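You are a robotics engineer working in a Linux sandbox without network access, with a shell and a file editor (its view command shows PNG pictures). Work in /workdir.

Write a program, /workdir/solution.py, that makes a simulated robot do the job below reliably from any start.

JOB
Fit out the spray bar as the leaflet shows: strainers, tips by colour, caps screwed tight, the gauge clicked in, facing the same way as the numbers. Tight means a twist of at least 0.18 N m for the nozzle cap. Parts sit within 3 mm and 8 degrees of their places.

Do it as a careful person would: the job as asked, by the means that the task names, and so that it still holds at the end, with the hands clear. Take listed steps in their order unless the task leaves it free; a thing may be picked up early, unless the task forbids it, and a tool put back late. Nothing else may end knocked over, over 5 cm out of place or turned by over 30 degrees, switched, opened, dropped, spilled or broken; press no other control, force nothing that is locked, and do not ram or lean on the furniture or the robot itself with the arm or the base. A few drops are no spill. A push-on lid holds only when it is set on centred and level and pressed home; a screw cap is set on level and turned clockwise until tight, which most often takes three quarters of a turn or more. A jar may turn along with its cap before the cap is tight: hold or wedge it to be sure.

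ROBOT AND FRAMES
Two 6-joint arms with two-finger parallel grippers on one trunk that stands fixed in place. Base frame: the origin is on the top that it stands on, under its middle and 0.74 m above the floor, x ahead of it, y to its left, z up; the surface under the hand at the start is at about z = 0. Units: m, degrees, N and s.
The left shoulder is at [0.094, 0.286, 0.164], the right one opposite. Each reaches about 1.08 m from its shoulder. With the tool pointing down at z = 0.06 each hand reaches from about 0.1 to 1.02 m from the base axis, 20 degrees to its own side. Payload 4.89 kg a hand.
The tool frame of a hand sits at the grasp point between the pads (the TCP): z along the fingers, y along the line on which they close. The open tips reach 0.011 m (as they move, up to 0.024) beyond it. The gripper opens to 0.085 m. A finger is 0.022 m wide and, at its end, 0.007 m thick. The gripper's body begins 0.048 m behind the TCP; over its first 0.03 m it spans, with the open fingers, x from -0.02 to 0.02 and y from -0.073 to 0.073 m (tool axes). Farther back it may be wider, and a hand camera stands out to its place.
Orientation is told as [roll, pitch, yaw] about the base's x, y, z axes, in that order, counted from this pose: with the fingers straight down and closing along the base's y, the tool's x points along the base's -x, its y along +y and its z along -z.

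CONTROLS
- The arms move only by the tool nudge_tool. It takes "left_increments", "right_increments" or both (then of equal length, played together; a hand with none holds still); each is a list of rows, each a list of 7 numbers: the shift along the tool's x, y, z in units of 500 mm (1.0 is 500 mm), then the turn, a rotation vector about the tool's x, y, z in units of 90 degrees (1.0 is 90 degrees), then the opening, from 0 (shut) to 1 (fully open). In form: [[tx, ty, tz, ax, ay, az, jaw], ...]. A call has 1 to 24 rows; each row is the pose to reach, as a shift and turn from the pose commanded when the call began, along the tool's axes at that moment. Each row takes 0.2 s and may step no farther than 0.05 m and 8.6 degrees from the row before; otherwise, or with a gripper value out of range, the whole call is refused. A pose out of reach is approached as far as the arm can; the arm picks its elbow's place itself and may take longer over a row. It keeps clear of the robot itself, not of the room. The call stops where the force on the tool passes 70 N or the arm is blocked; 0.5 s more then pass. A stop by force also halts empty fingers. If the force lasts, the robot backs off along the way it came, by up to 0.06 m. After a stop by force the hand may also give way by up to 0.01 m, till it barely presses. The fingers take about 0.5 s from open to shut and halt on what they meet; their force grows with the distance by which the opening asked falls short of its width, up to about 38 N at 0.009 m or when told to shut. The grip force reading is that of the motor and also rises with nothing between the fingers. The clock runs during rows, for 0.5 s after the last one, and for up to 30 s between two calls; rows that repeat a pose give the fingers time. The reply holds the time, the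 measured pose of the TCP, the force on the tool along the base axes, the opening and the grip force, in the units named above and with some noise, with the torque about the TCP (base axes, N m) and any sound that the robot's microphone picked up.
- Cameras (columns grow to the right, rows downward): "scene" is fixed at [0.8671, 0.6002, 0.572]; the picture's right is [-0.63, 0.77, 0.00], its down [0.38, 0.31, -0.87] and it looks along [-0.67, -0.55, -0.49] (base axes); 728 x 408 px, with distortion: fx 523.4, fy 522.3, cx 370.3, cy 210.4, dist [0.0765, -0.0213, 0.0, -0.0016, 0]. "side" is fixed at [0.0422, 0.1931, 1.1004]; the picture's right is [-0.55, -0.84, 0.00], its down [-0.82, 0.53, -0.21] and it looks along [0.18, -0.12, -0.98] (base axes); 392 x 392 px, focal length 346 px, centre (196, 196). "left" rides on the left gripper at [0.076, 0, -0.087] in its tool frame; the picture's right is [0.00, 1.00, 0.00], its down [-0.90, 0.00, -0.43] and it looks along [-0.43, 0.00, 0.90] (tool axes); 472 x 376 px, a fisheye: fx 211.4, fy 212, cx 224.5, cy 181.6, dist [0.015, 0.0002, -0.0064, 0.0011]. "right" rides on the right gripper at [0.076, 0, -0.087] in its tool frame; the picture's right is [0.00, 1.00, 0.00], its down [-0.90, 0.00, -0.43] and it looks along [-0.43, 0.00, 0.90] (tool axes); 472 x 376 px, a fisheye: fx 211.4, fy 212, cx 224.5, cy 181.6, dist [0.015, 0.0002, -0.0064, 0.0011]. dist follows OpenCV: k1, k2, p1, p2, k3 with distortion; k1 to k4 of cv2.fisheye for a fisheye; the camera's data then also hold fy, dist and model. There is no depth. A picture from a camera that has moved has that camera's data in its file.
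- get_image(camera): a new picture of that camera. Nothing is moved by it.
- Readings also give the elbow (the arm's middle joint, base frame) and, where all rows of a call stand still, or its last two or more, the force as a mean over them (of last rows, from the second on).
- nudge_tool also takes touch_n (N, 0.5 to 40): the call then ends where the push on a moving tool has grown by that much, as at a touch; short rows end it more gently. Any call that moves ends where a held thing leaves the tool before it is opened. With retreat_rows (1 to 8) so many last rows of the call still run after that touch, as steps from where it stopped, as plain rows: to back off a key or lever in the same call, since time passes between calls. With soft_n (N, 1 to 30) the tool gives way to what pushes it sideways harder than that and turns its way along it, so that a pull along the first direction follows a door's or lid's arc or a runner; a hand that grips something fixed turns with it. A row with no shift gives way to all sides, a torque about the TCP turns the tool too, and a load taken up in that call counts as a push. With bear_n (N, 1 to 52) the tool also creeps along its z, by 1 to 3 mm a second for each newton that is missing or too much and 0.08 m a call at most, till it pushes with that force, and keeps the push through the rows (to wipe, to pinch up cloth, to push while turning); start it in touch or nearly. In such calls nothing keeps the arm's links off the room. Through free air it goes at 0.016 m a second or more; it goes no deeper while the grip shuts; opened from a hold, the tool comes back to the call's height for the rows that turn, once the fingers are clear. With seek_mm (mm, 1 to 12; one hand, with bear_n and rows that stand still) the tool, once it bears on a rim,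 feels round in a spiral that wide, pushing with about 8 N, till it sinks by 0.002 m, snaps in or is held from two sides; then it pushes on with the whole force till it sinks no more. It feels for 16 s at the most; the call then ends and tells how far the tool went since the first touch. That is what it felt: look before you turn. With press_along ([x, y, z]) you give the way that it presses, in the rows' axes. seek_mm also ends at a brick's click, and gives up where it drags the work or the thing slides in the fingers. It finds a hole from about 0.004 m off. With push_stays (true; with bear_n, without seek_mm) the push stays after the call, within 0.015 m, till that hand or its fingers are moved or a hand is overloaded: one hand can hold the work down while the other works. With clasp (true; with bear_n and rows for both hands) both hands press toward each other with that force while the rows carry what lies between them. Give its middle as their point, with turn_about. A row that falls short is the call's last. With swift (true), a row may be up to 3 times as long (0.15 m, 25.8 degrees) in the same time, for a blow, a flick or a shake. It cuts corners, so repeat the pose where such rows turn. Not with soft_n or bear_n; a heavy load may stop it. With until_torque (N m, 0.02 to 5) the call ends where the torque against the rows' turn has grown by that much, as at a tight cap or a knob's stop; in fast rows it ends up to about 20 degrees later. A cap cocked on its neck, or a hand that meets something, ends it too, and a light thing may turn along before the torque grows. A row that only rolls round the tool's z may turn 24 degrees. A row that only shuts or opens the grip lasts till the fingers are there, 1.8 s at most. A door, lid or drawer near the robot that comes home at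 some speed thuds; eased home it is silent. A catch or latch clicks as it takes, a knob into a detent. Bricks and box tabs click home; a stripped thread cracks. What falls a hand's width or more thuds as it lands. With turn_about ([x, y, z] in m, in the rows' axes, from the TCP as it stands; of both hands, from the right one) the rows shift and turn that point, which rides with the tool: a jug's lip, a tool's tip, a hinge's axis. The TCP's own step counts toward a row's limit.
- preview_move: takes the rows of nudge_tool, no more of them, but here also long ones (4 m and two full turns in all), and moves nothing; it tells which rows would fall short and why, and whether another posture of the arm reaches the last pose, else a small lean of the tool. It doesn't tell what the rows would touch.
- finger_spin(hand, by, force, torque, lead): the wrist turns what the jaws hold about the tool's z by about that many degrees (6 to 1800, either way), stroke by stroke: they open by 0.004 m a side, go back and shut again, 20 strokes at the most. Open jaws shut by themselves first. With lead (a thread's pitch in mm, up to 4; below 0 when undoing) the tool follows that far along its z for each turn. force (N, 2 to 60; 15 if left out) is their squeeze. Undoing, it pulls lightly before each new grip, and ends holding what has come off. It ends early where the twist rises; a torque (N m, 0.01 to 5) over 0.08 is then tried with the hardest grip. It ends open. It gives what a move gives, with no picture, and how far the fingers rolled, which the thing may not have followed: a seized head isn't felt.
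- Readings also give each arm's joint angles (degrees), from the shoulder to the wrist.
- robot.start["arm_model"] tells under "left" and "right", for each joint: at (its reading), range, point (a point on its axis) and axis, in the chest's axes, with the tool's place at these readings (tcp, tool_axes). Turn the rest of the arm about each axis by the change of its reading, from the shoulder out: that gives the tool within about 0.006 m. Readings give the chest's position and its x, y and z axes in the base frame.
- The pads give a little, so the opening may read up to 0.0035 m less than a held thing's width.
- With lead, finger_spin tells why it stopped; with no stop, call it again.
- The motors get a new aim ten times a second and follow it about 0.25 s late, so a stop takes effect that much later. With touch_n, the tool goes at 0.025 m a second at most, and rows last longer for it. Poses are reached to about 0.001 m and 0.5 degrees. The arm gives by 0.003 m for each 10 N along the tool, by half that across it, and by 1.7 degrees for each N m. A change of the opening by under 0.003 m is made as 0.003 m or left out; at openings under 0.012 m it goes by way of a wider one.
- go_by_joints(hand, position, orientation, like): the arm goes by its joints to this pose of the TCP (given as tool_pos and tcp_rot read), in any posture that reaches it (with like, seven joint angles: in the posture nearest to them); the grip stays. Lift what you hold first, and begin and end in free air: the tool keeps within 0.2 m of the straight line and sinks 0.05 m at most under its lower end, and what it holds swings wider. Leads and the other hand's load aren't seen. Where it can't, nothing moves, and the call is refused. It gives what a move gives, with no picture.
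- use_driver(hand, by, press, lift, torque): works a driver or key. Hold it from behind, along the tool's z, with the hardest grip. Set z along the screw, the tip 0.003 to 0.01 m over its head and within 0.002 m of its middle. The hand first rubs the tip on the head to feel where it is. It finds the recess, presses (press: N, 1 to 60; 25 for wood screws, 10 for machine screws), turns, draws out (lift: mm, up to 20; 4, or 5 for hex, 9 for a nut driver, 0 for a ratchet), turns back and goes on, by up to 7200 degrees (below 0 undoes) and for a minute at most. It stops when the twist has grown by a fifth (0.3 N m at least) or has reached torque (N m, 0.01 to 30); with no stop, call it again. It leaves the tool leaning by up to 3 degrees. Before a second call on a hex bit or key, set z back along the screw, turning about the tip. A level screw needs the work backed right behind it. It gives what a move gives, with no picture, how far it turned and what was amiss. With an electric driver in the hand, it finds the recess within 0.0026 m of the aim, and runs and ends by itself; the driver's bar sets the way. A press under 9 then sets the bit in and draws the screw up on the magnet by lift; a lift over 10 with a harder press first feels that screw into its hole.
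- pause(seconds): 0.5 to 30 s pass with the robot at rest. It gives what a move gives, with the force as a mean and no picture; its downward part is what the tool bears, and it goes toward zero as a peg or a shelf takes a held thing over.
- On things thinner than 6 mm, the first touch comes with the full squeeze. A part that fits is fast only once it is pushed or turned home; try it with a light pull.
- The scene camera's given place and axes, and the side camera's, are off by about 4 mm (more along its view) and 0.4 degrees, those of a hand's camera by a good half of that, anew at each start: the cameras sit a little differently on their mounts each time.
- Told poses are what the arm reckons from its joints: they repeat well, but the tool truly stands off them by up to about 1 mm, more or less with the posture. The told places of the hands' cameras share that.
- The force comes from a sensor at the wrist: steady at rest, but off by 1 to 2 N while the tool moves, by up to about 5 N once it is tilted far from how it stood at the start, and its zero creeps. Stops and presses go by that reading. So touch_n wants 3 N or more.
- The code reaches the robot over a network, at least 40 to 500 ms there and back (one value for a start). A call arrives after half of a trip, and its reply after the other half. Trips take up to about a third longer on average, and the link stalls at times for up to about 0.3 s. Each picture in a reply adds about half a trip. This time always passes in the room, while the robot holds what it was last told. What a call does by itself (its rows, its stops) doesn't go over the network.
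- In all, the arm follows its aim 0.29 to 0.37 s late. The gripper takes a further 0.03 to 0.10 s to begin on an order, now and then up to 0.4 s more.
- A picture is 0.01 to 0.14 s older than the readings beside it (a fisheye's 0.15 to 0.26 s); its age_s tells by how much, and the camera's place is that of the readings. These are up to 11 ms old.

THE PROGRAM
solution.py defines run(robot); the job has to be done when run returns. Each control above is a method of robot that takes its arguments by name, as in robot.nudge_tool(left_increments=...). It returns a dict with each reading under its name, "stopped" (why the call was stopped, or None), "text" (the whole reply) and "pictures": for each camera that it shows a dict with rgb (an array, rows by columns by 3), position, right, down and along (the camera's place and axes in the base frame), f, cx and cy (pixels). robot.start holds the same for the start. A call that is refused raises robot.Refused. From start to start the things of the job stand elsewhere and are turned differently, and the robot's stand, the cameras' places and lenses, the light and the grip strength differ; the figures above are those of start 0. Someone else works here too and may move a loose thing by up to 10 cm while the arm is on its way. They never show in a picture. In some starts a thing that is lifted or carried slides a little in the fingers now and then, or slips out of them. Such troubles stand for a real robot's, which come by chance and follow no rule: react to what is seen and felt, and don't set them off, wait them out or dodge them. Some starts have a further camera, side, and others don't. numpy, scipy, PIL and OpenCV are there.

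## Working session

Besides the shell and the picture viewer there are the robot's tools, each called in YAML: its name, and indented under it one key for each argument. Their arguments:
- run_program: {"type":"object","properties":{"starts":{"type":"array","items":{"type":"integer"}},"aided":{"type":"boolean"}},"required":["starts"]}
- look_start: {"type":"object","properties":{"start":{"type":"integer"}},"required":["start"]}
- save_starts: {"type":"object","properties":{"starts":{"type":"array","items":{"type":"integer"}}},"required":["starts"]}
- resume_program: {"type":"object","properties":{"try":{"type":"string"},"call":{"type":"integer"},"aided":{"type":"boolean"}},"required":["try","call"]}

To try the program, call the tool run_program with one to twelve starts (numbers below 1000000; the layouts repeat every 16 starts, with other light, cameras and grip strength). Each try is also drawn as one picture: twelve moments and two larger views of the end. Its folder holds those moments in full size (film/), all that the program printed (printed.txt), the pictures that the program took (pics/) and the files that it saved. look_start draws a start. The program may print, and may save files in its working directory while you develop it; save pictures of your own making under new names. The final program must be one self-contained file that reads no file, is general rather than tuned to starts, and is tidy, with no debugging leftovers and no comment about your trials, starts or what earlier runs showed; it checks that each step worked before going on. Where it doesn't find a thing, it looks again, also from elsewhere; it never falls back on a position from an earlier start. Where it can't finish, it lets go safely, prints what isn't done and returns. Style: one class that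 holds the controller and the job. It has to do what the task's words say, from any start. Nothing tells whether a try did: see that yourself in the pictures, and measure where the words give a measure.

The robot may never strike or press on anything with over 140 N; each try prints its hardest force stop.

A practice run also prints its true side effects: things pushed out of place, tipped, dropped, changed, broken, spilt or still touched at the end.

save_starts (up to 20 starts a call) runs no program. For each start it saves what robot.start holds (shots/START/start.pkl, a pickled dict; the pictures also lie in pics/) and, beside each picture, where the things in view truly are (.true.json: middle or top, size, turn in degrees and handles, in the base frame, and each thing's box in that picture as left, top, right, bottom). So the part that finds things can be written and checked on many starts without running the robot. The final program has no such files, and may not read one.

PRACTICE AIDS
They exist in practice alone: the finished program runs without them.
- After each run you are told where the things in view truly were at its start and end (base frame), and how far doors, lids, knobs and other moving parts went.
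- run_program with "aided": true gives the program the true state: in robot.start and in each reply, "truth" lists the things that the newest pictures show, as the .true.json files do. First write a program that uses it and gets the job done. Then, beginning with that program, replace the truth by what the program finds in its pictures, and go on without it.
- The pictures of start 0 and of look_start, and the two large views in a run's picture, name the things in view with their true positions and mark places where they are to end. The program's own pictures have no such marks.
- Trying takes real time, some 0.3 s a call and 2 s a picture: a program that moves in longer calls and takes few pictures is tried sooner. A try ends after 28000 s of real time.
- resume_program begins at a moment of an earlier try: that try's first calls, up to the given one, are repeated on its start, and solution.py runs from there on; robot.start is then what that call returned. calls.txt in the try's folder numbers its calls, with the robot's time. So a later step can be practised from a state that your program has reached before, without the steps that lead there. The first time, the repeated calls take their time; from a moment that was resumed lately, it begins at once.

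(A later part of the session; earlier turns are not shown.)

```bash
cd /workdir && cat src/d_cam.py src/e_find.py
```

```text
# ---------------------------------------------------------------- pictures

def project(shot, points):
    """Pixels (column, row) of points in a fisheye picture."""
    local = (points - shot.eye) @ shot.axes
    radius = norm(local[..., :2]) + 1e-12
    theta = np.arctan2(radius, local[..., 2])
    bent = theta * np.polyval(shot.lens.bend, np.minimum(theta, 1.3) ** 2)
    return local[..., :2] * (bent / radius)[..., None] * shot.lens.focal + shot.lens.centre


def make_lens(picture):
    """A fisheye's figures, with the line of sight of each pixel in the camera's axes."""
    rows, columns = picture["rgb"].shape[:2]
    lens = Record(focal=np.array([picture["f"], picture["fy"]]), centre=np.array([picture["cx"], picture["cy"]]),
                  bend=[*picture["dist"][::-1], 1.0])
    flat = (np.moveaxis(np.mgrid[:rows, :columns][::-1], 0, -1) - lens.centre) / lens.focal
    bent = theta = norm(flat) + 1e-12
    for _ in range(5):
        theta = bent / np.polyval(lens.bend, np.minimum(theta, 1.3) ** 2)
    lens.sight = np.dstack([flat * (np.sin(theta) / bent)[..., None], np.cos(theta)])
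    lens.outside = bent > 1.09
    return lens


def solid_distance(shot, planes):
    """For each pixel, the distance to a convex body; infinite where its line of sight misses."""
    rate = shot.sight @ planes[:, :3].T.astype(np.float32)
    cut = -(planes[:, :3] @ shot.eye + planes[:, 3]).astype(np.float32) / np.where(rate == 0, 1e-9, rate)
    enter, leave = np.where(rate < 0, cut, 0).max(-1), np.where(rate >= 0, cut, np.inf).min(-1)
    return np.where(enter < leave, enter, np.inf)


def sphere_distance(shot, spheres):
    """For each pixel, about the distance to the nearest of these spheres; infinite where it sees none."""
    canvas = np.full(shot.sight.shape[:2], np.inf, np.float32)
    offsets = spheres[:, :3] - shot.eye
    for k in np.argsort(-norm(offsets)):
        far, radius = norm(offsets[k]), spheres[k, 3]
        if radius < 0.95 * far and angle(offsets[k], shot.axes[:, 2]) < 65 + np.degrees(np.arcsin(radius / far)):
            rim = CIRCLE * np.tan(np.arcsin(radius / far)) + UP
            corners = project(shot, shot.eye + rim @ frame(offsets[k]).T)
            cv2.fillPoly(canvas, [corners.round().astype(np.int32)], float(far))
    return canvas


def silhouette(shot, part, margin):
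    """The pixels that a part covers, with a margin round it."""
    canvas = np.zeros(shot.sight.shape[:2], np.uint8)
    for piece in [*sum(part.kind.paints.values(), []), *part.kind.plain]:
        cv2.fillConvexPoly(canvas, cv2.convexHull(project(shot, placed(piece, part)).round().astype(np.int32)), 1)
    return distance_transform_edt(canvas == 0) <= margin / norm(part.place - shot.eye) * shot.lens.focal[0]


def ramp(value, none, full):
    return np.clip((value - none) / (full - none), 0, 1)


def sharpen(value, none, full):
    """0 where the value is under none and 1 where it is over full, with each edge half way up its step."""
    disc = cv2.getStructuringElement(cv2.MORPH_ELLIPSE, (5, 5))
    high, low = cv2.dilate(value, disc), np.minimum(cv2.erode(value, disc), none)
    return ramp(high, none, full) * ramp((value - low) / (np.maximum(high, full) - low), 0.15, 0.85)


def split_layers(rgb, table_colour):
    """How surely (0 to 1) each pixel shows each paint or the bare table, and the log of its brightness."""
    r, g, b = np.moveaxis(cv2.GaussianBlur(rgb.astype(np.float32), (0, 0), 0.5) / table_colour, 2, 0)

    def lead(strong, weak):
        return (strong - weak) / (strong + weak + 0.08)

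    light, cool = (r + g + b) / 3, lead(b, r)
    warm, grey = np.maximum(lead(np.minimum(r, g), b), 0), ramp(np.abs(cool - 0.06), 0.26, 0.16)
    return {"blue": sharpen(np.maximum(np.minimum(cool, 2.5 * lead(b, g)), 0.08), 0.2, 0.32),
            "red": sharpen(np.maximum(lead(r, g) - warm, 0), 0.07, 0.16),
            "green": sharpen(np.maximum(np.minimum(lead(g, r), 2.5 * lead(g, b)), 0), 0.07, 0.14),
            "yellow": sharpen(warm, 0.12, 0.24), "brass": sharpen(warm, 0.07, 0.15),
            "dark": sharpen(0.6 - light + 2 * np.clip(cool, 0, 0.11), 0.15, 0.28) * grey,
            "steel": sharpen(np.maximum(cool, 0.3 * np.maximum(light - 1.06, 0)), 0.03, 0.06) * grey,
            "bare": ramp(np.abs(cool), 0.06, 0.02), "log": np.log(light + 0.06)}


def sample(shot, layer, points):
    """Values of a layer at points in space; NaN outside the picture."""
    pixels = project(shot, points)
    return map_coordinates(layer, [pixels[..., 1], pixels[..., 0]], order=1, cval=np.nan)


def visible(shot, layer, hidden):
    """One of the picture's layers, with NaN where it is hidden."""
    return np.where(hidden, np.nan, shot.layers[layer])


def contrast(shot, layer, high, low, gain):
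    """Mean evidence, from -1 to 1, that the layer is higher at the points high than at the points low."""
    step = gain * np.nan_to_num(sample(shot, layer, high) - sample(shot, layer, low))
    return np.mean(step / (1 + np.abs(step)), -1)


def climb(score, start, steps):
    """The parameters near start with the highest score, and that score; steps are their scales."""
    steps = np.asarray(steps, float)
    simplex = np.vstack([np.zeros(len(steps)), np.eye(len(steps))])
    best = minimize(lambda u: -score(start + u * steps), simplex[0], method="Nelder-Mead",
                    options={"initial_simplex": simplex, "xatol": 0.02, "fatol": 1e-5})
    return start + best.x * steps, -best.fun


def outline_distance(shot, pieces, pixels):
    """Distance in pixels to the outline of some convex pieces; negative inside."""
    nearest = np.inf
    for piece in pieces:
        corners = project(shot, piece)
        side = corners[-len(CIRCLE):].mean(0) - corners[:len(CIRCLE)].mean(0)
        a, b = unit(side + 1e-9)
        normals = CIRCLE[:, :2] @ [[a, b], [-b, a]]
        nearest = np.minimum(nearest, (pixels @ normals.T - (corners @ normals.T).max(0)).max(1))
    return nearest


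def gather(shots, kind, place, loose, margin=0.006, most=2000):
    """The pixels round a part in each picture, with what they show of its paints.

    A part that is held or mounted isn't hidden by the bar, and only its first paint can be trusted.
    """
    patches, paints = [], list(kind.paints)[:None if loose else 1]
    for shot in shots:
        far = norm(place - shot.eye)
        shown = ~shot.hand & (shot.sight @ unit(place - shot.eye).astype(np.float32) > np.cos((kind.reach + margin) / far))
        if loose:
            shown &= np.isinf(shot.depth) if kind is CAP or kind is GAUGE else shot.depth > far
        rows, columns = np.argwhere(shown)[::1 + shown.sum() // most].T
        if len(rows):
            patches.append(Record(shot=shot, pixels=np.stack([columns, rows], 1).astype(float),
                                  values={paint: shot.layers[paint][rows, columns] for paint in paints}))
    return patches


def render(patches, part, swell=0.0):
    """What the patches would show of a part, and what they do show.

    Plain pieces may show the paint or not. Of the gauge's case only the top surely looks like steel.
    """
    model, seen = [], []
    for patch in patches:
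        def cover(pieces):
            return 0.5 - 0.5 * np.tanh(outline_distance(patch.shot, pieces, patch.pixels) - swell)

        plain = cover([placed(piece, part) for piece in part.kind.plain]) if part.kind.plain else 0.0
        for paint, values in patch.values.items():
            pieces = [placed(piece, part) for piece in part.kind.paints[paint]]
            if paint == "steel":
                must, may = cover([pieces[0][pieces[0][:, 2] > pieces[0][:, 2].max() - 0.008]]), plain
            elif part.kind is GAUGE:
                may = cover(pieces)
                must = may * (1 - plain)
            else:
                must = cover(pieces)
                may = np.maximum(must, plain)
            model.append(np.clip(values, must, may))
            seen.append(values)
    return np.concatenate(model), np.concatenate(seen)


def agreement(patches, part):
    """How well (0 to 1) a part in this pose accounts for the paint in the patches."""
    model, seen = render(patches, part) if patches else np.zeros((2, 1))
    return 2 * model @ seen / (model @ model + seen @ seen + 8)


def fit_pose(patches, guess, shifts, turns=(), pivot=np.zeros(3)):
    """The pose near guess that explains the patches best, with its match (0 to 1) and its misfit.

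    shifts and turns are the ways in which the part may differ from the guess, each as long as its
    standard deviation; the turns are about the pivot, a point of the part.
    """
    if sum(len(patch.pixels) for patch in patches) < 30:
        return Record(kind=guess.kind, place=guess.place, axes=guess.axes, match=0.0, misfit=np.inf)
    shifts, turns = np.reshape(shifts, (-1, 3)), np.reshape(turns, (-1, 3))

    def pose(u):
        axes = turn_by(u[1 + len(shifts):] @ turns) @ guess.axes
        place = guess.place + u[1:1 + len(shifts)] @ shifts + (guess.axes - axes) @ pivot
        return Record(kind=guess.kind, place=place, axes=axes)

    def errors(u):
        return np.concatenate([np.subtract(*render(patches, pose(u), SWELL * u[0])), u])

    best = least_squares(errors, np.zeros(1 + len(shifts) + len(turns)), method="lm", xtol=1e-3, ftol=1e-3, max_nfev=150)
    part = pose(best.x)
    part.match, part.misfit = agreement(patches, part), 2 * best.cost
    return part


def rest_guesses(kind, tilt, spot, sight):
    """Poses at rest whose painted pieces have their middle on this line of sight."""
    for heading in range(0, 360 if tilt % 180 else 1 if kind.round else 180, 30):
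        axes = rest_axes(kind, tilt, heading)
        rise = stand_height(kind, axes) + kind.levels.mean() + axes[2] @ kind.middle - spot[2]
        yield Record(kind=kind, place=spot + sight * rise / sight[2] - axes @ kind.middle, axes=axes)


def free_turns(kind, axes, tilt=3.0):
    """The turns of a part at rest: freely about the vertical, where that shows, and a little aslant."""
    return [X * tilt, Y * tilt] + ([] if kind.round and abs(axes[2, 2]) > 0.98 else [UP * 30])


# ---------------------------------------------------------------- finding things

def level_grid(low, high, cell, height):
    xs, ys = np.arange(low[0], high[0], cell), np.arange(low[1], high[1], cell)
    return np.stack(np.meshgrid(xs, ys, [height], indexing="ij"), -1)[:, :, 0]


def read_grid(grid, values, points):
    """Values of a map at the cells under these points."""
    cells = (points[..., :2] - grid[0, 0, :2]) / (grid[1, 0, 0] - grid[0, 0, 0])
    return map_coordinates(values, [cells[..., 0], cells[..., 1]], order=1, mode="nearest")


def top_views(shots, layer, grid, loose=True):
    """A layer of each picture as it falls on a level grid; NaN where that isn't seen."""
    return np.array([sample(shot, visible(shot, layer, shot.hand | (loose & np.isfinite(shot.depth))), grid)
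                     for shot in shots])


def find_spots(shots, paint, radius, height, count, low=TABLE_LOW, high=TABLE_HIGH):
    """The points at this height that look most like the middle of a lone patch of a paint."""
    cell = 0.003
    grid = level_grid(low, high, cell, height)
    total, weight = 0.0, 0.0
    for view in top_views(shots, paint, grid):
        known = np.isfinite(view).astype(float)
        (core, cover), (wide, _) = [
            (blurred[..., 0] / (blurred[..., 1] + 1e-6), blurred[..., 1])
            for blurred in (cv2.GaussianBlur(np.dstack([np.nan_to_num(view), known]), (0, 0), scale * radius / cell)
                            for scale in (0.5, 1.4))]
        total, weight = total + cover * (core - 1.2 * wide), weight + cover
    score = total / (weight + 0.5)
    peaks = (score == maximum_filter(score, 7)) & (score > 0.03)
    return grid[peaks][np.argsort(-score[peaks])[:count]]


def locate(shots, kind, spot, tilts):
    """The pose of a part that rests near a spot with one of these tilts."""
    sight = np.mean([unit(shot.eye - spot) / norm(shot.eye - spot) ** 2 for shot in shots], 0)
    patches = gather(shots, kind, spot, True, margin=0.024 if kind is GAUGE else 0.008, most=900)
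    fits = []
    for tilt in tilts:
        for guess in sorted(rest_guesses(kind, tilt, spot, sight), key=lambda guess: -agreement(patches, guess))[:3]:
            part = fit_pose(patches, guess, np.eye(3) * 0.01, free_turns(kind, guess.axes, 1.0))
            foot = part.place[2] - stand_height(kind, part.axes)
            part.misfit += min(foot / 0.0015, 0) ** 2 + np.clip(foot / 0.004, 0, 3.5) ** 2
            part.tilt = tilt
            fits.append(part)
    best = min(fits, key=lambda fit: fit.misfit)
    patches = gather(shots, kind, best.place, True, margin=0.004)
    part = fit_pose(patches, best, np.eye(3) * 0.003, free_turns(kind, best.axes, 2.0))
    if abs(angle(part.axes[:, 2], UP) - best.tilt) < 5:
        heading = part.axes[:, 2 if best.tilt % 180 else 0]
        axes = rest_axes(kind, best.tilt, np.degrees(np.arctan2(heading[1], heading[0])))
        foot = min(part.place[2] - stand_height(kind, axes) - kind.levels, key=abs)
        if abs(foot) < 0.003:
            guess = Record(kind=kind, place=part.place - sight * foot / sight[2], axes=axes)
            part = fit_pose(patches, guess, np.diag([0.003, 0.003, 0.0002]), free_turns(kind, axes, 0.0)[2:])
    part.match = agreement(gather(shots, kind, part.place, True, margin=0.003 if kind is GAUGE else 0.012), part)
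    return part


def brightness(shots, part, rings):
    """Log brightness at points of a part's face whose normal is its z, in the pictures that see that face."""
    facing = [shot for shot in shots if angle(shot.eye - part.place, part.axes[:, 2]) < 72]
    values = [sample(shot, visible(shot, "log", shot.hand), placed(rings, part)) for shot in facing]
    return [value for value in values if np.isfinite(value).all()]


def face_dial(shots, gauge):
    """Turn the gauge's pose so that its x leaves the dial, which is told from the back by its dark hub."""
    rings = np.array([CIRCLE * radius + UP * 11 for radius in (0.7, 1.5, 2.5, 3.5, 6, 8)]) * MM
    evidence = 0.0
    for side in (1, -1):
        face = Record(place=placed(UP * 0.015, gauge), axes=frame(gauge.axes[:, 0] * side))
        for values in brightness(shots, face, rings):
            evidence += side * (min(np.median(values[4:]) - values[:4].min(), 0.36) - 0.18)
    if evidence < 0:
        gauge.axes = gauge.axes @ turn(UP, 180)
    gauge.sure = evidence != 0


def find_clutter(shots, part, margin):
    """What lies round a part: the distances on a grid to the low things, and to the taller blue ones."""
    shots = [Record(**{**vars(shot), "hand": shot.hand | silhouette(shot, part, margin)}) for shot in shots]
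    maps = []
    for height in (0.013, 0.022):
        grid = level_grid(part.place - 0.11, part.place + 0.11, 0.002, height)
        if maps:
            taken = top_views(shots, "blue", grid)
        else:
            taken = 1 - top_views(shots, "bare", grid) * (1 - top_views(shots, "dark", grid))
        taken = binary_opening(np.fmin.reduce(taken) > 0.5, np.ones((3, 3)))
        taken[0, 0] = True
        maps.append((grid, distance_transform_edt(~taken) * 0.002 - 0.001))
    return maps


def clutter_gaps(clutter, spheres):
    return np.min([np.hypot(np.maximum(read_grid(grid, distances, spheres), 0), np.maximum(spheres[..., 2] - grid[0, 0, 2], 0))
                   for grid, distances in clutter], 0) - spheres[..., 3]


def find_held(shots, hold):
    """Where a held part truly sits in the tool frame. What shows in one picture alone is background."""
    shot = shots[0]
    layers = {paint: np.min([other.layers[paint] for other in shots], 0) for paint in hold.kind.paints}
    view = Record(lens=shot.lens, eye=(shot.eye - shot.tool.place) @ shot.tool.axes, axes=CAMERA_AXES,
                  sight=shot.sight @ shot.tool.axes, hand=shot.fingers, layers=layers)
    patches = gather([view], hold.kind, hold.place, False, margin=0.008)
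    turns = [Y * 6, hold.axes[:, 0] * 4] if hold.kind is GAUGE else [Y * 6, X, UP]
    fit = fit_pose(patches, hold, np.diag([0.002, 0.0004, 0.002]), turns, UP * hold.height)
    return Record(**{**vars(hold), **vars(fit)})


def find_upright(shots, kind, place, rise):
    """A part that stands upright on the bar near this place; rise is how unsure its height is."""
    guess = Record(kind=kind, place=place, axes=np.eye(3))
    for margin in (0.009, 0.004):
        guess = fit_pose(gather(shots, kind, guess.place, False, margin), Record(kind=kind, place=guess.place * [1, 1, 0] + UP * place[2], axes=np.eye(3)),
                         np.diag([0.004, 0.004, rise]))
    return guess


def find_leaflet(shots):
    """The leaflet, by the patch of table that it covers."""
    grid = level_grid(TABLE_LOW, TABLE_HIGH, 0.004, 0.0)
    bare = np.nan_to_num(np.fmax.reduce(top_views(shots, "bare", grid)), nan=0.5)
    edge = [((0, y, 0), X) for y in np.linspace(-0.2, 0.2, 21)]
    edge += [((x, -0.21 * side, 0), Y * side) for x in np.linspace(0.012, 0.08, 6) for side in (1, -1)]
    points, inward = np.array(edge).swapaxes(0, 1)

    def score(poses):
        poses = np.reshape(poses, (-1, 3))
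        axes, places = turn(UP, poses[:, 2]).swapaxes(1, 2), (poses * [1, 1, 0])[:, None]
        return sum(sign * read_grid(grid, bare, places + (points + inward * depth) @ axes).mean(1)
                   for sign, depth in ((1, -0.006), (-0.5, 0.006), (-0.5, 0.06)))

    poses = np.array(list(product(np.arange(0.3, 0.66, 0.008), np.arange(-0.36, 0.36, 0.02), range(-45, 46, 3))))
    (x, y, yaw), match = climb(lambda pose: score(pose)[0], poses[score(poses).argmax()], (0.004, 0.01, 2))
    return Record(place=np.array([x, y, 0]), axes=turn(UP, yaw), match=match)


def find_bar(shots):
    """The bar, by its brass socket and the steel top with four necks that runs from it."""
    top, beside = [np.array([(x * side, y, 0.057) for y in np.linspace(0.02, 0.29, 28) for side in (1, -1)])
                   for x in (0.013, 0.024)]
    rims, holes = [np.vstack([CIRCLE * radius + (0, y, NECK_TOP) for y in NECK_PLACES]) for radius in (0.0091, 0.005)]
    bars = []
    for spot in find_spots(shots, "brass", 0.011, NECK_TOP - 0.006, 4):
        guess = Record(kind=SOCKET, place=spot * [1, 1, 0] + UP * NECK_TOP, axes=np.eye(3))
        socket = fit_pose(gather(shots, SOCKET, guess.place, True), guess, np.diag([0.005, 0.005, 0.001]))
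        place, yaws = socket.place * [1, 1, 0], np.arange(0, 360, 0.25)
        turns = turn(UP, yaws).swapaxes(1, 2)
        steel, necks = [np.mean([contrast(shot, visible(shot, layer, shot.hand), place + high @ turns, place + low @ turns, 3)
                                 for shot in shots], 0) for layer, high, low in (("steel", top, beside), ("log", rims, holes))]
        best = (steel + 2 * necks).argmax()
        bars.append(Record(place=place, axes=turns[best].T, match=steel[best] * socket.match))
    return max(bars, key=lambda bar: bar.match, default=Record(match=0.0))


def find_rim(shots, guess):
    """The middle of an empty neck's bright rim near guess, and how clearly it shows."""
    logs = [(shot, visible(shot, "log", shot.hand)) for shot in shots]

    def score(places):
        places = places[..., None, :]
        return np.mean([contrast(shot, log, places + CIRCLE * 0.0091, places + CIRCLE * beside, 4)
                        for shot, log in logs for beside in (0.0068, 0.0068, 0.0111)], 0)

    places = guess + level_grid((-0.007, -0.007), (0.0071, 0.0071), 0.0007, 0.0).reshape(-1, 3)
    return climb(lambda place: score(place) - 0.01 * ((place[2] - guess[2]) / MM) ** 2,
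                 places[score(places).argmax()], [0.0005] * 3)


def camera_offset(shot, tool, opening):
    """How far the camera stands off its given place, in the tool frame, going by the pads' outline."""
    tip, half = fingertip(opening) - 0.0011, opening / 2
    runs = [((0.0105, half + 0.0015, tip), (0.0105, half + 0.0055, tip), (0.7, 0, 0.7), 8),
            ((0.0085, half, tip), (-0.0095, half, tip), (0.3, -0.9, 0.3), 8),
            ((-0.0115, half, tip - 0.004), (-0.0115, half, tip - 0.03), (-0.2, -1, -0.2), 8),
            ((0.0105, half + 0.007, tip - 0.002), (0.0105, half + 0.007, tip - 0.007), (0.2, 1, 0.2), 6)]
    edge = np.vstack([np.linspace(a, b, count) * [1, side, 1] for a, b, _, count in runs for side in (1, -1)])
    out = np.vstack([[unit(way) * [1, side, 1]] * count for _, _, way, count in runs for side in (1, -1)])
    light, offset = np.exp(shot.layers["log"]), np.zeros(3)
    for reach in (0.004, 0.002, 0.001):
        offset, match = climb(lambda shift: contrast(shot, light, placed(edge - shift + out * reach, tool),
                                                     placed(edge - shift - out * reach, tool), 1.5), offset, [reach / 2] * 3)
    return offset, match
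```

```bash
cd /workdir && sed -n 1,270p src/f_job.py
```

```text
# ---------------------------------------------------------------- the controller and the job

class SprayBarFitter:
    """Drives the robot and keeps track of the table. A step that fails raises RuntimeError and is tried anew."""

    def __init__(self, robot):
        self.robot, self.readings = robot, robot.start
        chest = np.array(robot.start["chest position"])
        self.arms = {hand: read_arm(robot.start["arm_model"][hand], chest) for hand in HANDS}
        self.jaws = dict.fromkeys(HANDS, FULL_OPENING)
        self.held = dict.fromkeys(HANDS)
        self.eyes = dict.fromkeys(HANDS, CAMERA_EYE)
        self.lenses = {}
        self.floor = LEAFLET[:, 2].max() + 0.015  # how low the hands may travel
        self.fixtures, self.seats, self.loose, self.overview, self.phantoms = [], [], [], [], []
        self.holds = {kind.name: list_holds(kind) for kind in KINDS}
        self.steps = [(kind, neck) for kinds in ([STRAINER] * 4, [TIPS[colour] for colour in TIP_COLOURS], [CAP] * 4)
                      for neck, kind in enumerate(kinds)] + [(GAUGE, 4)]

    # ------------------------------------------------------------ moving

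    def tool(self, hand):
        turned = Rotation.from_euler("xyz", self.readings[hand + "_tcp_rot"], degrees=True).as_matrix()
        return Record(place=np.array(self.readings[hand + "_tool_pos"]), axes=turned @ DOWN)

    def joints(self, hand):
        return np.delete(self.readings[hand + "_joint angles"], 2)[None]

    def opening(self, hand):
        return self.readings[hand + "_opening"]

    def call(self, hand, control, /, **arguments):
        """Use a control that moves a hand; tells why it stopped early, if it did."""
        self.readings = getattr(self.robot, control)(**arguments)
        hold = self.held[hand]
        if hold and self.opening(hand) < hold.width - 0.0045:
            self.held[hand] = None
            raise RuntimeError(f"the {hold.kind.name} slipped out of the fingers")
        return self.readings["stopped"]

    def nudge(self, hand, shifts, turns, **options):
        """One call, with its rows as shifts and rotation vectors along the tool's axes."""
        jaws = np.full((len(shifts), 1), self.jaws[hand] / FULL_OPENING)
        rows = np.hstack([np.divide(shifts, 0.5), np.divide(turns, 90), jaws])
        return self.call(hand, "nudge_tool", **{hand + "_increments": rows.tolist()}, **options)

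    def follow(self, hand, places, axes, touch=None):
        """Take the tool through these poses; tells whether it was stopped by a touch of that force."""
        while len(places):
            tool = self.tool(hand)
            turns = rotation_vector(tool.axes.T @ axes[:24])
            count = np.cumprod(norm(turns) < 120).sum()
            if self.nudge(hand, (places[:count] - tool.place) @ tool.axes, turns[:count], **({"touch_n": touch} if touch else {})):
                if touch:
                    return True
                raise RuntimeError(self.readings["stopped"])
            tool = self.tool(hand)
            if norm(tool.place - places[count - 1]) > 0.008 or norm(rotation_vector(tool.axes.T @ axes[count - 1])) > 1.5:
                raise RuntimeError(f"the {hand} hand fell short of its aim")
            places, axes = places[count:], axes[count:]
        return False

    def slide(self, hand, place, axes=None, step=0.02, touch=None):
        """Go straight to a nearby pose, and come to rest there."""
        tool = self.tool(hand)
        turned = np.zeros(3) if axes is None else rotation_vector(axes @ tool.axes.T)
        count = int(max(norm(place - tool.place) / step, norm(turned) / 5)) + 1
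        shares = np.minimum(np.arange(1, count + (1 if touch else 3)) / count, 1)[:, None]
        return self.follow(hand, tool.place + shares * (place - tool.place), turn_by(shares * turned) @ tool.axes, touch)

    def grip(self, hand, opening):
        self.jaws[hand] = min(opening, FULL_OPENING)
        self.nudge(hand, np.zeros((2, 3)), np.zeros((2, 3)))

    def travel(self, hand, place, axes):
        """Go to a pose by the shortest way that is clear of the robot and of the things on the table."""
        arm, tool = self.arms[hand], self.tool(hand)

        def exits(start, turned):
            away = unit(UP - turned[:, 2])
            joints = inverse(arm, start + np.array([0 * UP, 0.04 * UP, 0.1 * away, 0.2 * away]), [turned] * 4)
            return joints[joint_room(arm, joints) > -4.5]

        starts, ends = exits(tool.place, tool.axes), exits(place, axes)
        if not len(starts) or not len(ends):
            raise RuntimeError("a pose is out of reach")
        ready = (starts[0] + ends[0]) / 2
        ready[1:5] = self.parked(hand)[0, 1:5]
        routes = [np.array([starts[0], start, *middle, end, ends[0]]) for start, middle, end in product(starts, ([], [ready]), ends)]
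        for route in sorted(routes, key=lambda corners: norm(np.diff(corners, axis=0) * [1, 1, 1, 0.5, 0.5, 0.2]).sum()):
            path = pace(arm, route)
            room = self.room(hand, np.linspace(path[:-1], path[1:], 3, axis=1).reshape(-1, 6))
            if room.min() > min(0, room[0], room[-1]) - 0.002:
                self.follow(hand, *forward(arm, np.vstack([path[1:], path[-1:], path[-1:]]))[:2])
                return
        raise RuntimeError(f"the {hand} hand finds no clear way")

    def parked(self, hand):
        return inverse(self.arms[hand], (0.42, np.sign(self.arms[hand].base[1]) * 0.5, 0.35), DOWN)

    def park(self, hand):
        if np.abs(self.joints(hand) - self.parked(hand)).max() > 2:
            places, axes, _ = forward(self.arms[hand], self.parked(hand))
            self.travel(hand, places[0], axes[0])

    # ------------------------------------------------------------ what is in the way

    def obstacles(self, but=None):
        """Spheres that cover the loose parts, the necks and what is mounted on them."""
        loose = [carried(part.kind.spheres, part.place, part.axes) for part in self.loose if part is not but]
        return np.vstack([POST[:1], *loose, *[seat.spheres for seat in self.seats if seat is not but]])

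    def thing_gaps(self, spheres, but=None):
        fixed = [depth_outside(fixture, spheres[..., :3]) - spheres[..., 3] for fixture in self.fixtures]
        return np.min([gaps(spheres, self.obstacles(but)), *fixed], 0)

    def arm_body(self, hand, joints):
        return np.concatenate(arm_spheres(self.arms[hand], joints, hand_spheres(self.opening(hand))), 1)[0]

    def robot_room(self, hand, joints, shape, other_body):
        """What is left of the margins that the robot keeps to itself, and the spheres that move."""
        tool, forearm, column = arm_spheres(self.arms[hand], joints, shape)
        moving = np.concatenate([tool, forearm], 1)
        room = np.min([gaps(tool, column).min(1) - 0.025, gaps(moving, POST).min(1) - 0.025,
                       gaps(moving, other_body).min(1) - 0.03, joint_room(self.arms[hand], joints) * MM], 0)
        return room, moving

    def room(self, hand, joints):
        """What is left of all the margins for travelling, in each of these postures."""
        hold, shape = self.held[hand], hand_spheres(self.opening(hand))
        if hold:
            shape = np.vstack([shape, carried(hold.kind.spheres, hold.place, hold.axes)])
        room, moving = self.robot_room(hand, joints, shape, self.arm_body(OTHER[hand], self.joints(OTHER[hand])))
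        return np.nan_to_num(np.min([room, self.thing_gaps(moving).min(1) - 0.012,
                                     (moving[..., 2] - moving[..., 3]).min(1) - self.floor], 0), nan=-1)

    # ------------------------------------------------------------ planning

    def rate(self, hand, pose, holds, but=None, clutter=(), like=None):
        """For each hold, the cheapest pose of the tool that has the part in this pose; like is a turn to keep near."""
        spins = pose.axes @ turn(UP, np.arange(0, 360, 15 if pose.kind.round else 360))
        axes = spins @ np.array([hold.axes.T for hold in holds])[:, None]
        places = pose.place - np.einsum("hsij,hj->hsi", axes, [hold.place for hold in holds])
        tilts = angle(axes[..., 2], -UP)
        owners, spun = np.nonzero((tilts < STEEPEST) & (np.abs(axes[..., 2, 1]) < 0.75))
        places, axes, tilts = places[owners, spun], axes[owners, spun], tilts[owners, spun]
        shapes = np.array([working_shape(hold.width) for hold in holds])[owners]
        spheres = carried(shapes, places, axes)
        joints = [inverse(self.arms[hand], places + way_out(axes) * rise, axes) for rise in (0, APPROACH)]
        limits = np.minimum(*[joint_room(self.arms[hand], postures) for postures in joints])
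        table, things = (spheres[..., 2] - spheres[..., 3]).min(1), self.thing_gaps(spheres, but).min(1)
        costs = (tilts / 40) ** 2 + 2 * axes[:, 2, 1] ** 2 + ramp(limits, 25, 0) + ramp(table, 0.004, 0.001) + 4 * ramp(things, 0.01, 0) ** 2
        if clutter:
            costs += 8 * ramp(clutter_gaps(clutter, spheres).min(1), 0.004, -0.004) ** 2
        if like is not None:
            costs += 1.5 * ramp(np.einsum("nij,ij->n", axes, like), 3, 2.5)
        eyes = places + axes @ (CAMERA_EYE - UP * APPROACH)
        costs += 2 * ramp(self.thing_gaps(beads(pose.place, eyes, 9, 0.015)[:, 2:], but).min(1), 0, -0.015)
        open_ones = np.flatnonzero((limits > 0) & (table > 0.001) & (things > 0))
        idle, best = self.arm_body(OTHER[hand], self.parked(OTHER[hand])), {}
        for batch in np.array_split(open_ones[np.argsort(costs[open_ones])], len(open_ones) // 150 + 1):
            batch = [k for k in batch if owners[k] not in best or costs[k] < best[owners[k]].cost]
            rooms = [self.robot_room(hand, postures[batch], shapes[batch], idle) for postures in joints] if batch else []
            spare = np.min([np.minimum(room, self.thing_gaps(moving[:, shapes.shape[1]:]).min(1) - 0.012) for room, moving in rooms], 0) if batch else []
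            for k, room in zip(batch, spare):
                cost = costs[k] + 3 * ramp(room, 0.02, 0) ** 2
                if room > 0 and (owners[k] not in best or cost < best[owners[k]].cost):
                    best[owners[k]] = Record(place=places[k], axes=axes[k], cost=cost, hold=holds[owners[k]])
        return list(best.values())

    def seated(self, kind, seat):
        """The pose that a part is to have on its seat."""
        return Record(kind=kind, place=seat.place + UP * kind.seat, axes=seat.axes, seat=seat)

    def free_spots(self):
        """Points of the table with much room round them, where both picking and setting down are easy."""
        grid = level_grid((0.1, -0.42), (0.5, 0.42), 0.005, 0.013)
        free = np.fmax.reduce(top_views(self.overview, "bare", grid) * (1 - top_views(self.overview, "dark", grid))) > 0.5
        free &= gaps(np.dstack([grid, np.zeros(free.shape)]), self.obstacles()) > 0
        room = distance_transform_edt(np.pad(free, 1))[1:-1, 1:-1] * 0.005
        room *= np.min([norm(grid[..., :2] - arm.base[:2]) for arm in self.arms.values()], 0) > 0.26
        spots = []
        while room.max() > 0.03 and len(spots) < 4:
            spots.append(grid.reshape(-1, 3)[room.argmax()])
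            room *= norm(grid - spots[-1]) > 0.1
        return [spot * [1, 1, 0] for spot in spots]

    def stages(self, kind):
        """Poses in which a part may be set down for a new grip, the best first."""
        for tilt, spot in product(kind.stages, self.free_spots()):
            for heading in (90, 270, 180, 0)[:4 if tilt else 1]:
                axes = rest_axes(kind, tilt, heading)
                yield Record(kind=kind, place=spot + UP * stand_height(kind, axes), axes=axes, seat=None)

    def plan(self, part, seat, clutter, last=None):
        """How to take a part and where to put it: on its seat or, if no hold serves for both, down again."""
        holds, picks = self.holds[part.kind.name], {}
        for goal in chain([self.seated(part.kind, seat)], self.stages(part.kind)):
            plans = []
            for hand in sorted(HANDS, key=lambda name: norm(self.arms[name].base - part.place)):
                key = hand, goal.seat is None
                if key not in picks:
                    like = last.pick.axes if last and last.hand == hand else None
                    picks[key] = self.rate(hand, part, [hold for hold in holds if hold.mounts or not goal.seat], part, clutter, like)
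                puts = self.rate(hand, goal, [pick.hold for pick in picks[key]], goal.seat or part) if picks[key] else []
                for put in puts:
                    pick = next(pick for pick in picks[key] if pick.hold is put.hold)
                    cost = pick.cost + put.cost + put.hold.cost + (2 if last and last.hand != hand else 0)
                    plans.append(Record(hand=hand, pick=pick, put=put, goal=goal, cost=cost))
                if plans and min(plan.cost for plan in plans) < 6:
                    break
            if plans:
                return min(plans, key=lambda plan: plan.cost)
        raise RuntimeError(f"no grip reaches the {part.kind.name}")

    # ------------------------------------------------------------ seeing

    def photograph(self, hand):
        """A picture of a hand's camera, with how the robot stood."""
        picture = self.robot.get_image(camera=hand)["pictures"][hand]
        if hand not in self.lenses:
            self.lenses[hand] = make_lens(picture)
        arm = arm_spheres(self.arms[hand], self.joints(hand), hand_spheres(self.opening(hand)))[1:]
        body = np.vstack([POST + [0, 0, 0, 0.02], arm[0][0], arm[1][0], self.arm_body(OTHER[hand], self.joints(OTHER[hand]))])
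        return Record(side=hand, rgb=picture["rgb"], tool=self.tool(hand), opening=self.opening(hand), body=body, hold=self.held[hand])

    def develop(self, photo):
        """Add a picture's lines of sight, its colour layers, and what is known to hide things in it."""
        lens, tool = self.lenses[photo.side], photo.tool
        shot = Record(**vars(photo), lens=lens, eye=placed(self.eyes[photo.side], tool), axes=tool.axes @ CAMERA_AXES)
        shot.sight = (lens.sight @ shot.axes.T).astype(np.float32)
        fingers = [solid_distance(shot, solid(placed(piece, tool))) for piece in gripper_pieces(photo.opening)]
        shot.hand = shot.fingers = lens.outside | np.isfinite(fingers).any(0)
        if photo.hold:
            load = Record(kind=photo.hold.kind, place=placed(photo.hold.place, tool), axes=tool.axes @ photo.hold.axes)
            shot.hand = shot.fingers | silhouette(shot, load, 0.003)
        spheres = np.vstack([photo.body, *[seat.spheres + [0, 0, 0, 0.003] for seat in self.seats]])
        shot.depth = np.min([sphere_distance(shot, spheres), *[solid_distance(shot, fixture) for fixture in self.fixtures]], 0)
        ground = shot.eye[:2] - shot.sight[..., :2] * (shot.eye[2] / np.minimum(shot.sight[..., 2:], -MM))
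        table = ((ground > TABLE_LOW) & (ground < TABLE_HIGH)).all(-1) & ~shot.hand & np.isinf(shot.depth)
        shot.layers = split_layers(photo.rgb, np.median(photo.rgb[table if table.any() else ~shot.hand], 0).astype(np.float32))
        return shot

    def inspect(self, hand, pose, target):
        """Two pictures of a target from either side, with the tool turned as it is in this pose and a little off it."""
        offsets = np.array(list(product((-15, 15), range(-80, 81, 20), (-50, -80), (10, 35, 70)))) * MM
        places = placed(offsets[:, :3], pose) + offsets[:, 3:] * UP
        eyes = places + pose.axes @ self.eyes[hand]
        hidden = self.thing_gaps(beads(target, eyes, 9, 0.005)[:, 2:]).min(1) < 0
        costs = norm(eyes - target) / 0.04 + (offsets[:, 1] / 0.06) ** 2 + (offsets[:, 0] > 0) + 3 * hidden
        costs[self.room(hand, inverse(self.arms[hand], places, [pose.axes] * len(places))) < 0] = np.inf
        pairs = costs + costs[:, None] + np.maximum(24 - angle(eyes - target, eyes[:, None] - target), 0) / 2
        if np.isinf(pairs.min()):
            raise RuntimeError(f"the {hand} hand has no room to look")
        shots = []
        for place in sorted(places[list(np.unravel_index(pairs.argmin(), pairs.shape))], key=lambda p: norm(p - self.tool(hand).place)):
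            self.travel(hand, place, pose.axes)
            shots.append(self.develop(self.photograph(hand)))
        return shots

    def sweep(self, viewpoints):
        """Pictures of the whole table."""
        photos = []
        for hand in HANDS[::-1]:
            self.park(OTHER[hand])
            self.jaws[hand] = FULL_OPENING
            for x, y, pitch in viewpoints:
                self.travel(hand, np.array([x, y * np.sign(self.arms[hand].base[1]), 0.34]), turn(Y, pitch) @ DOWN)
```

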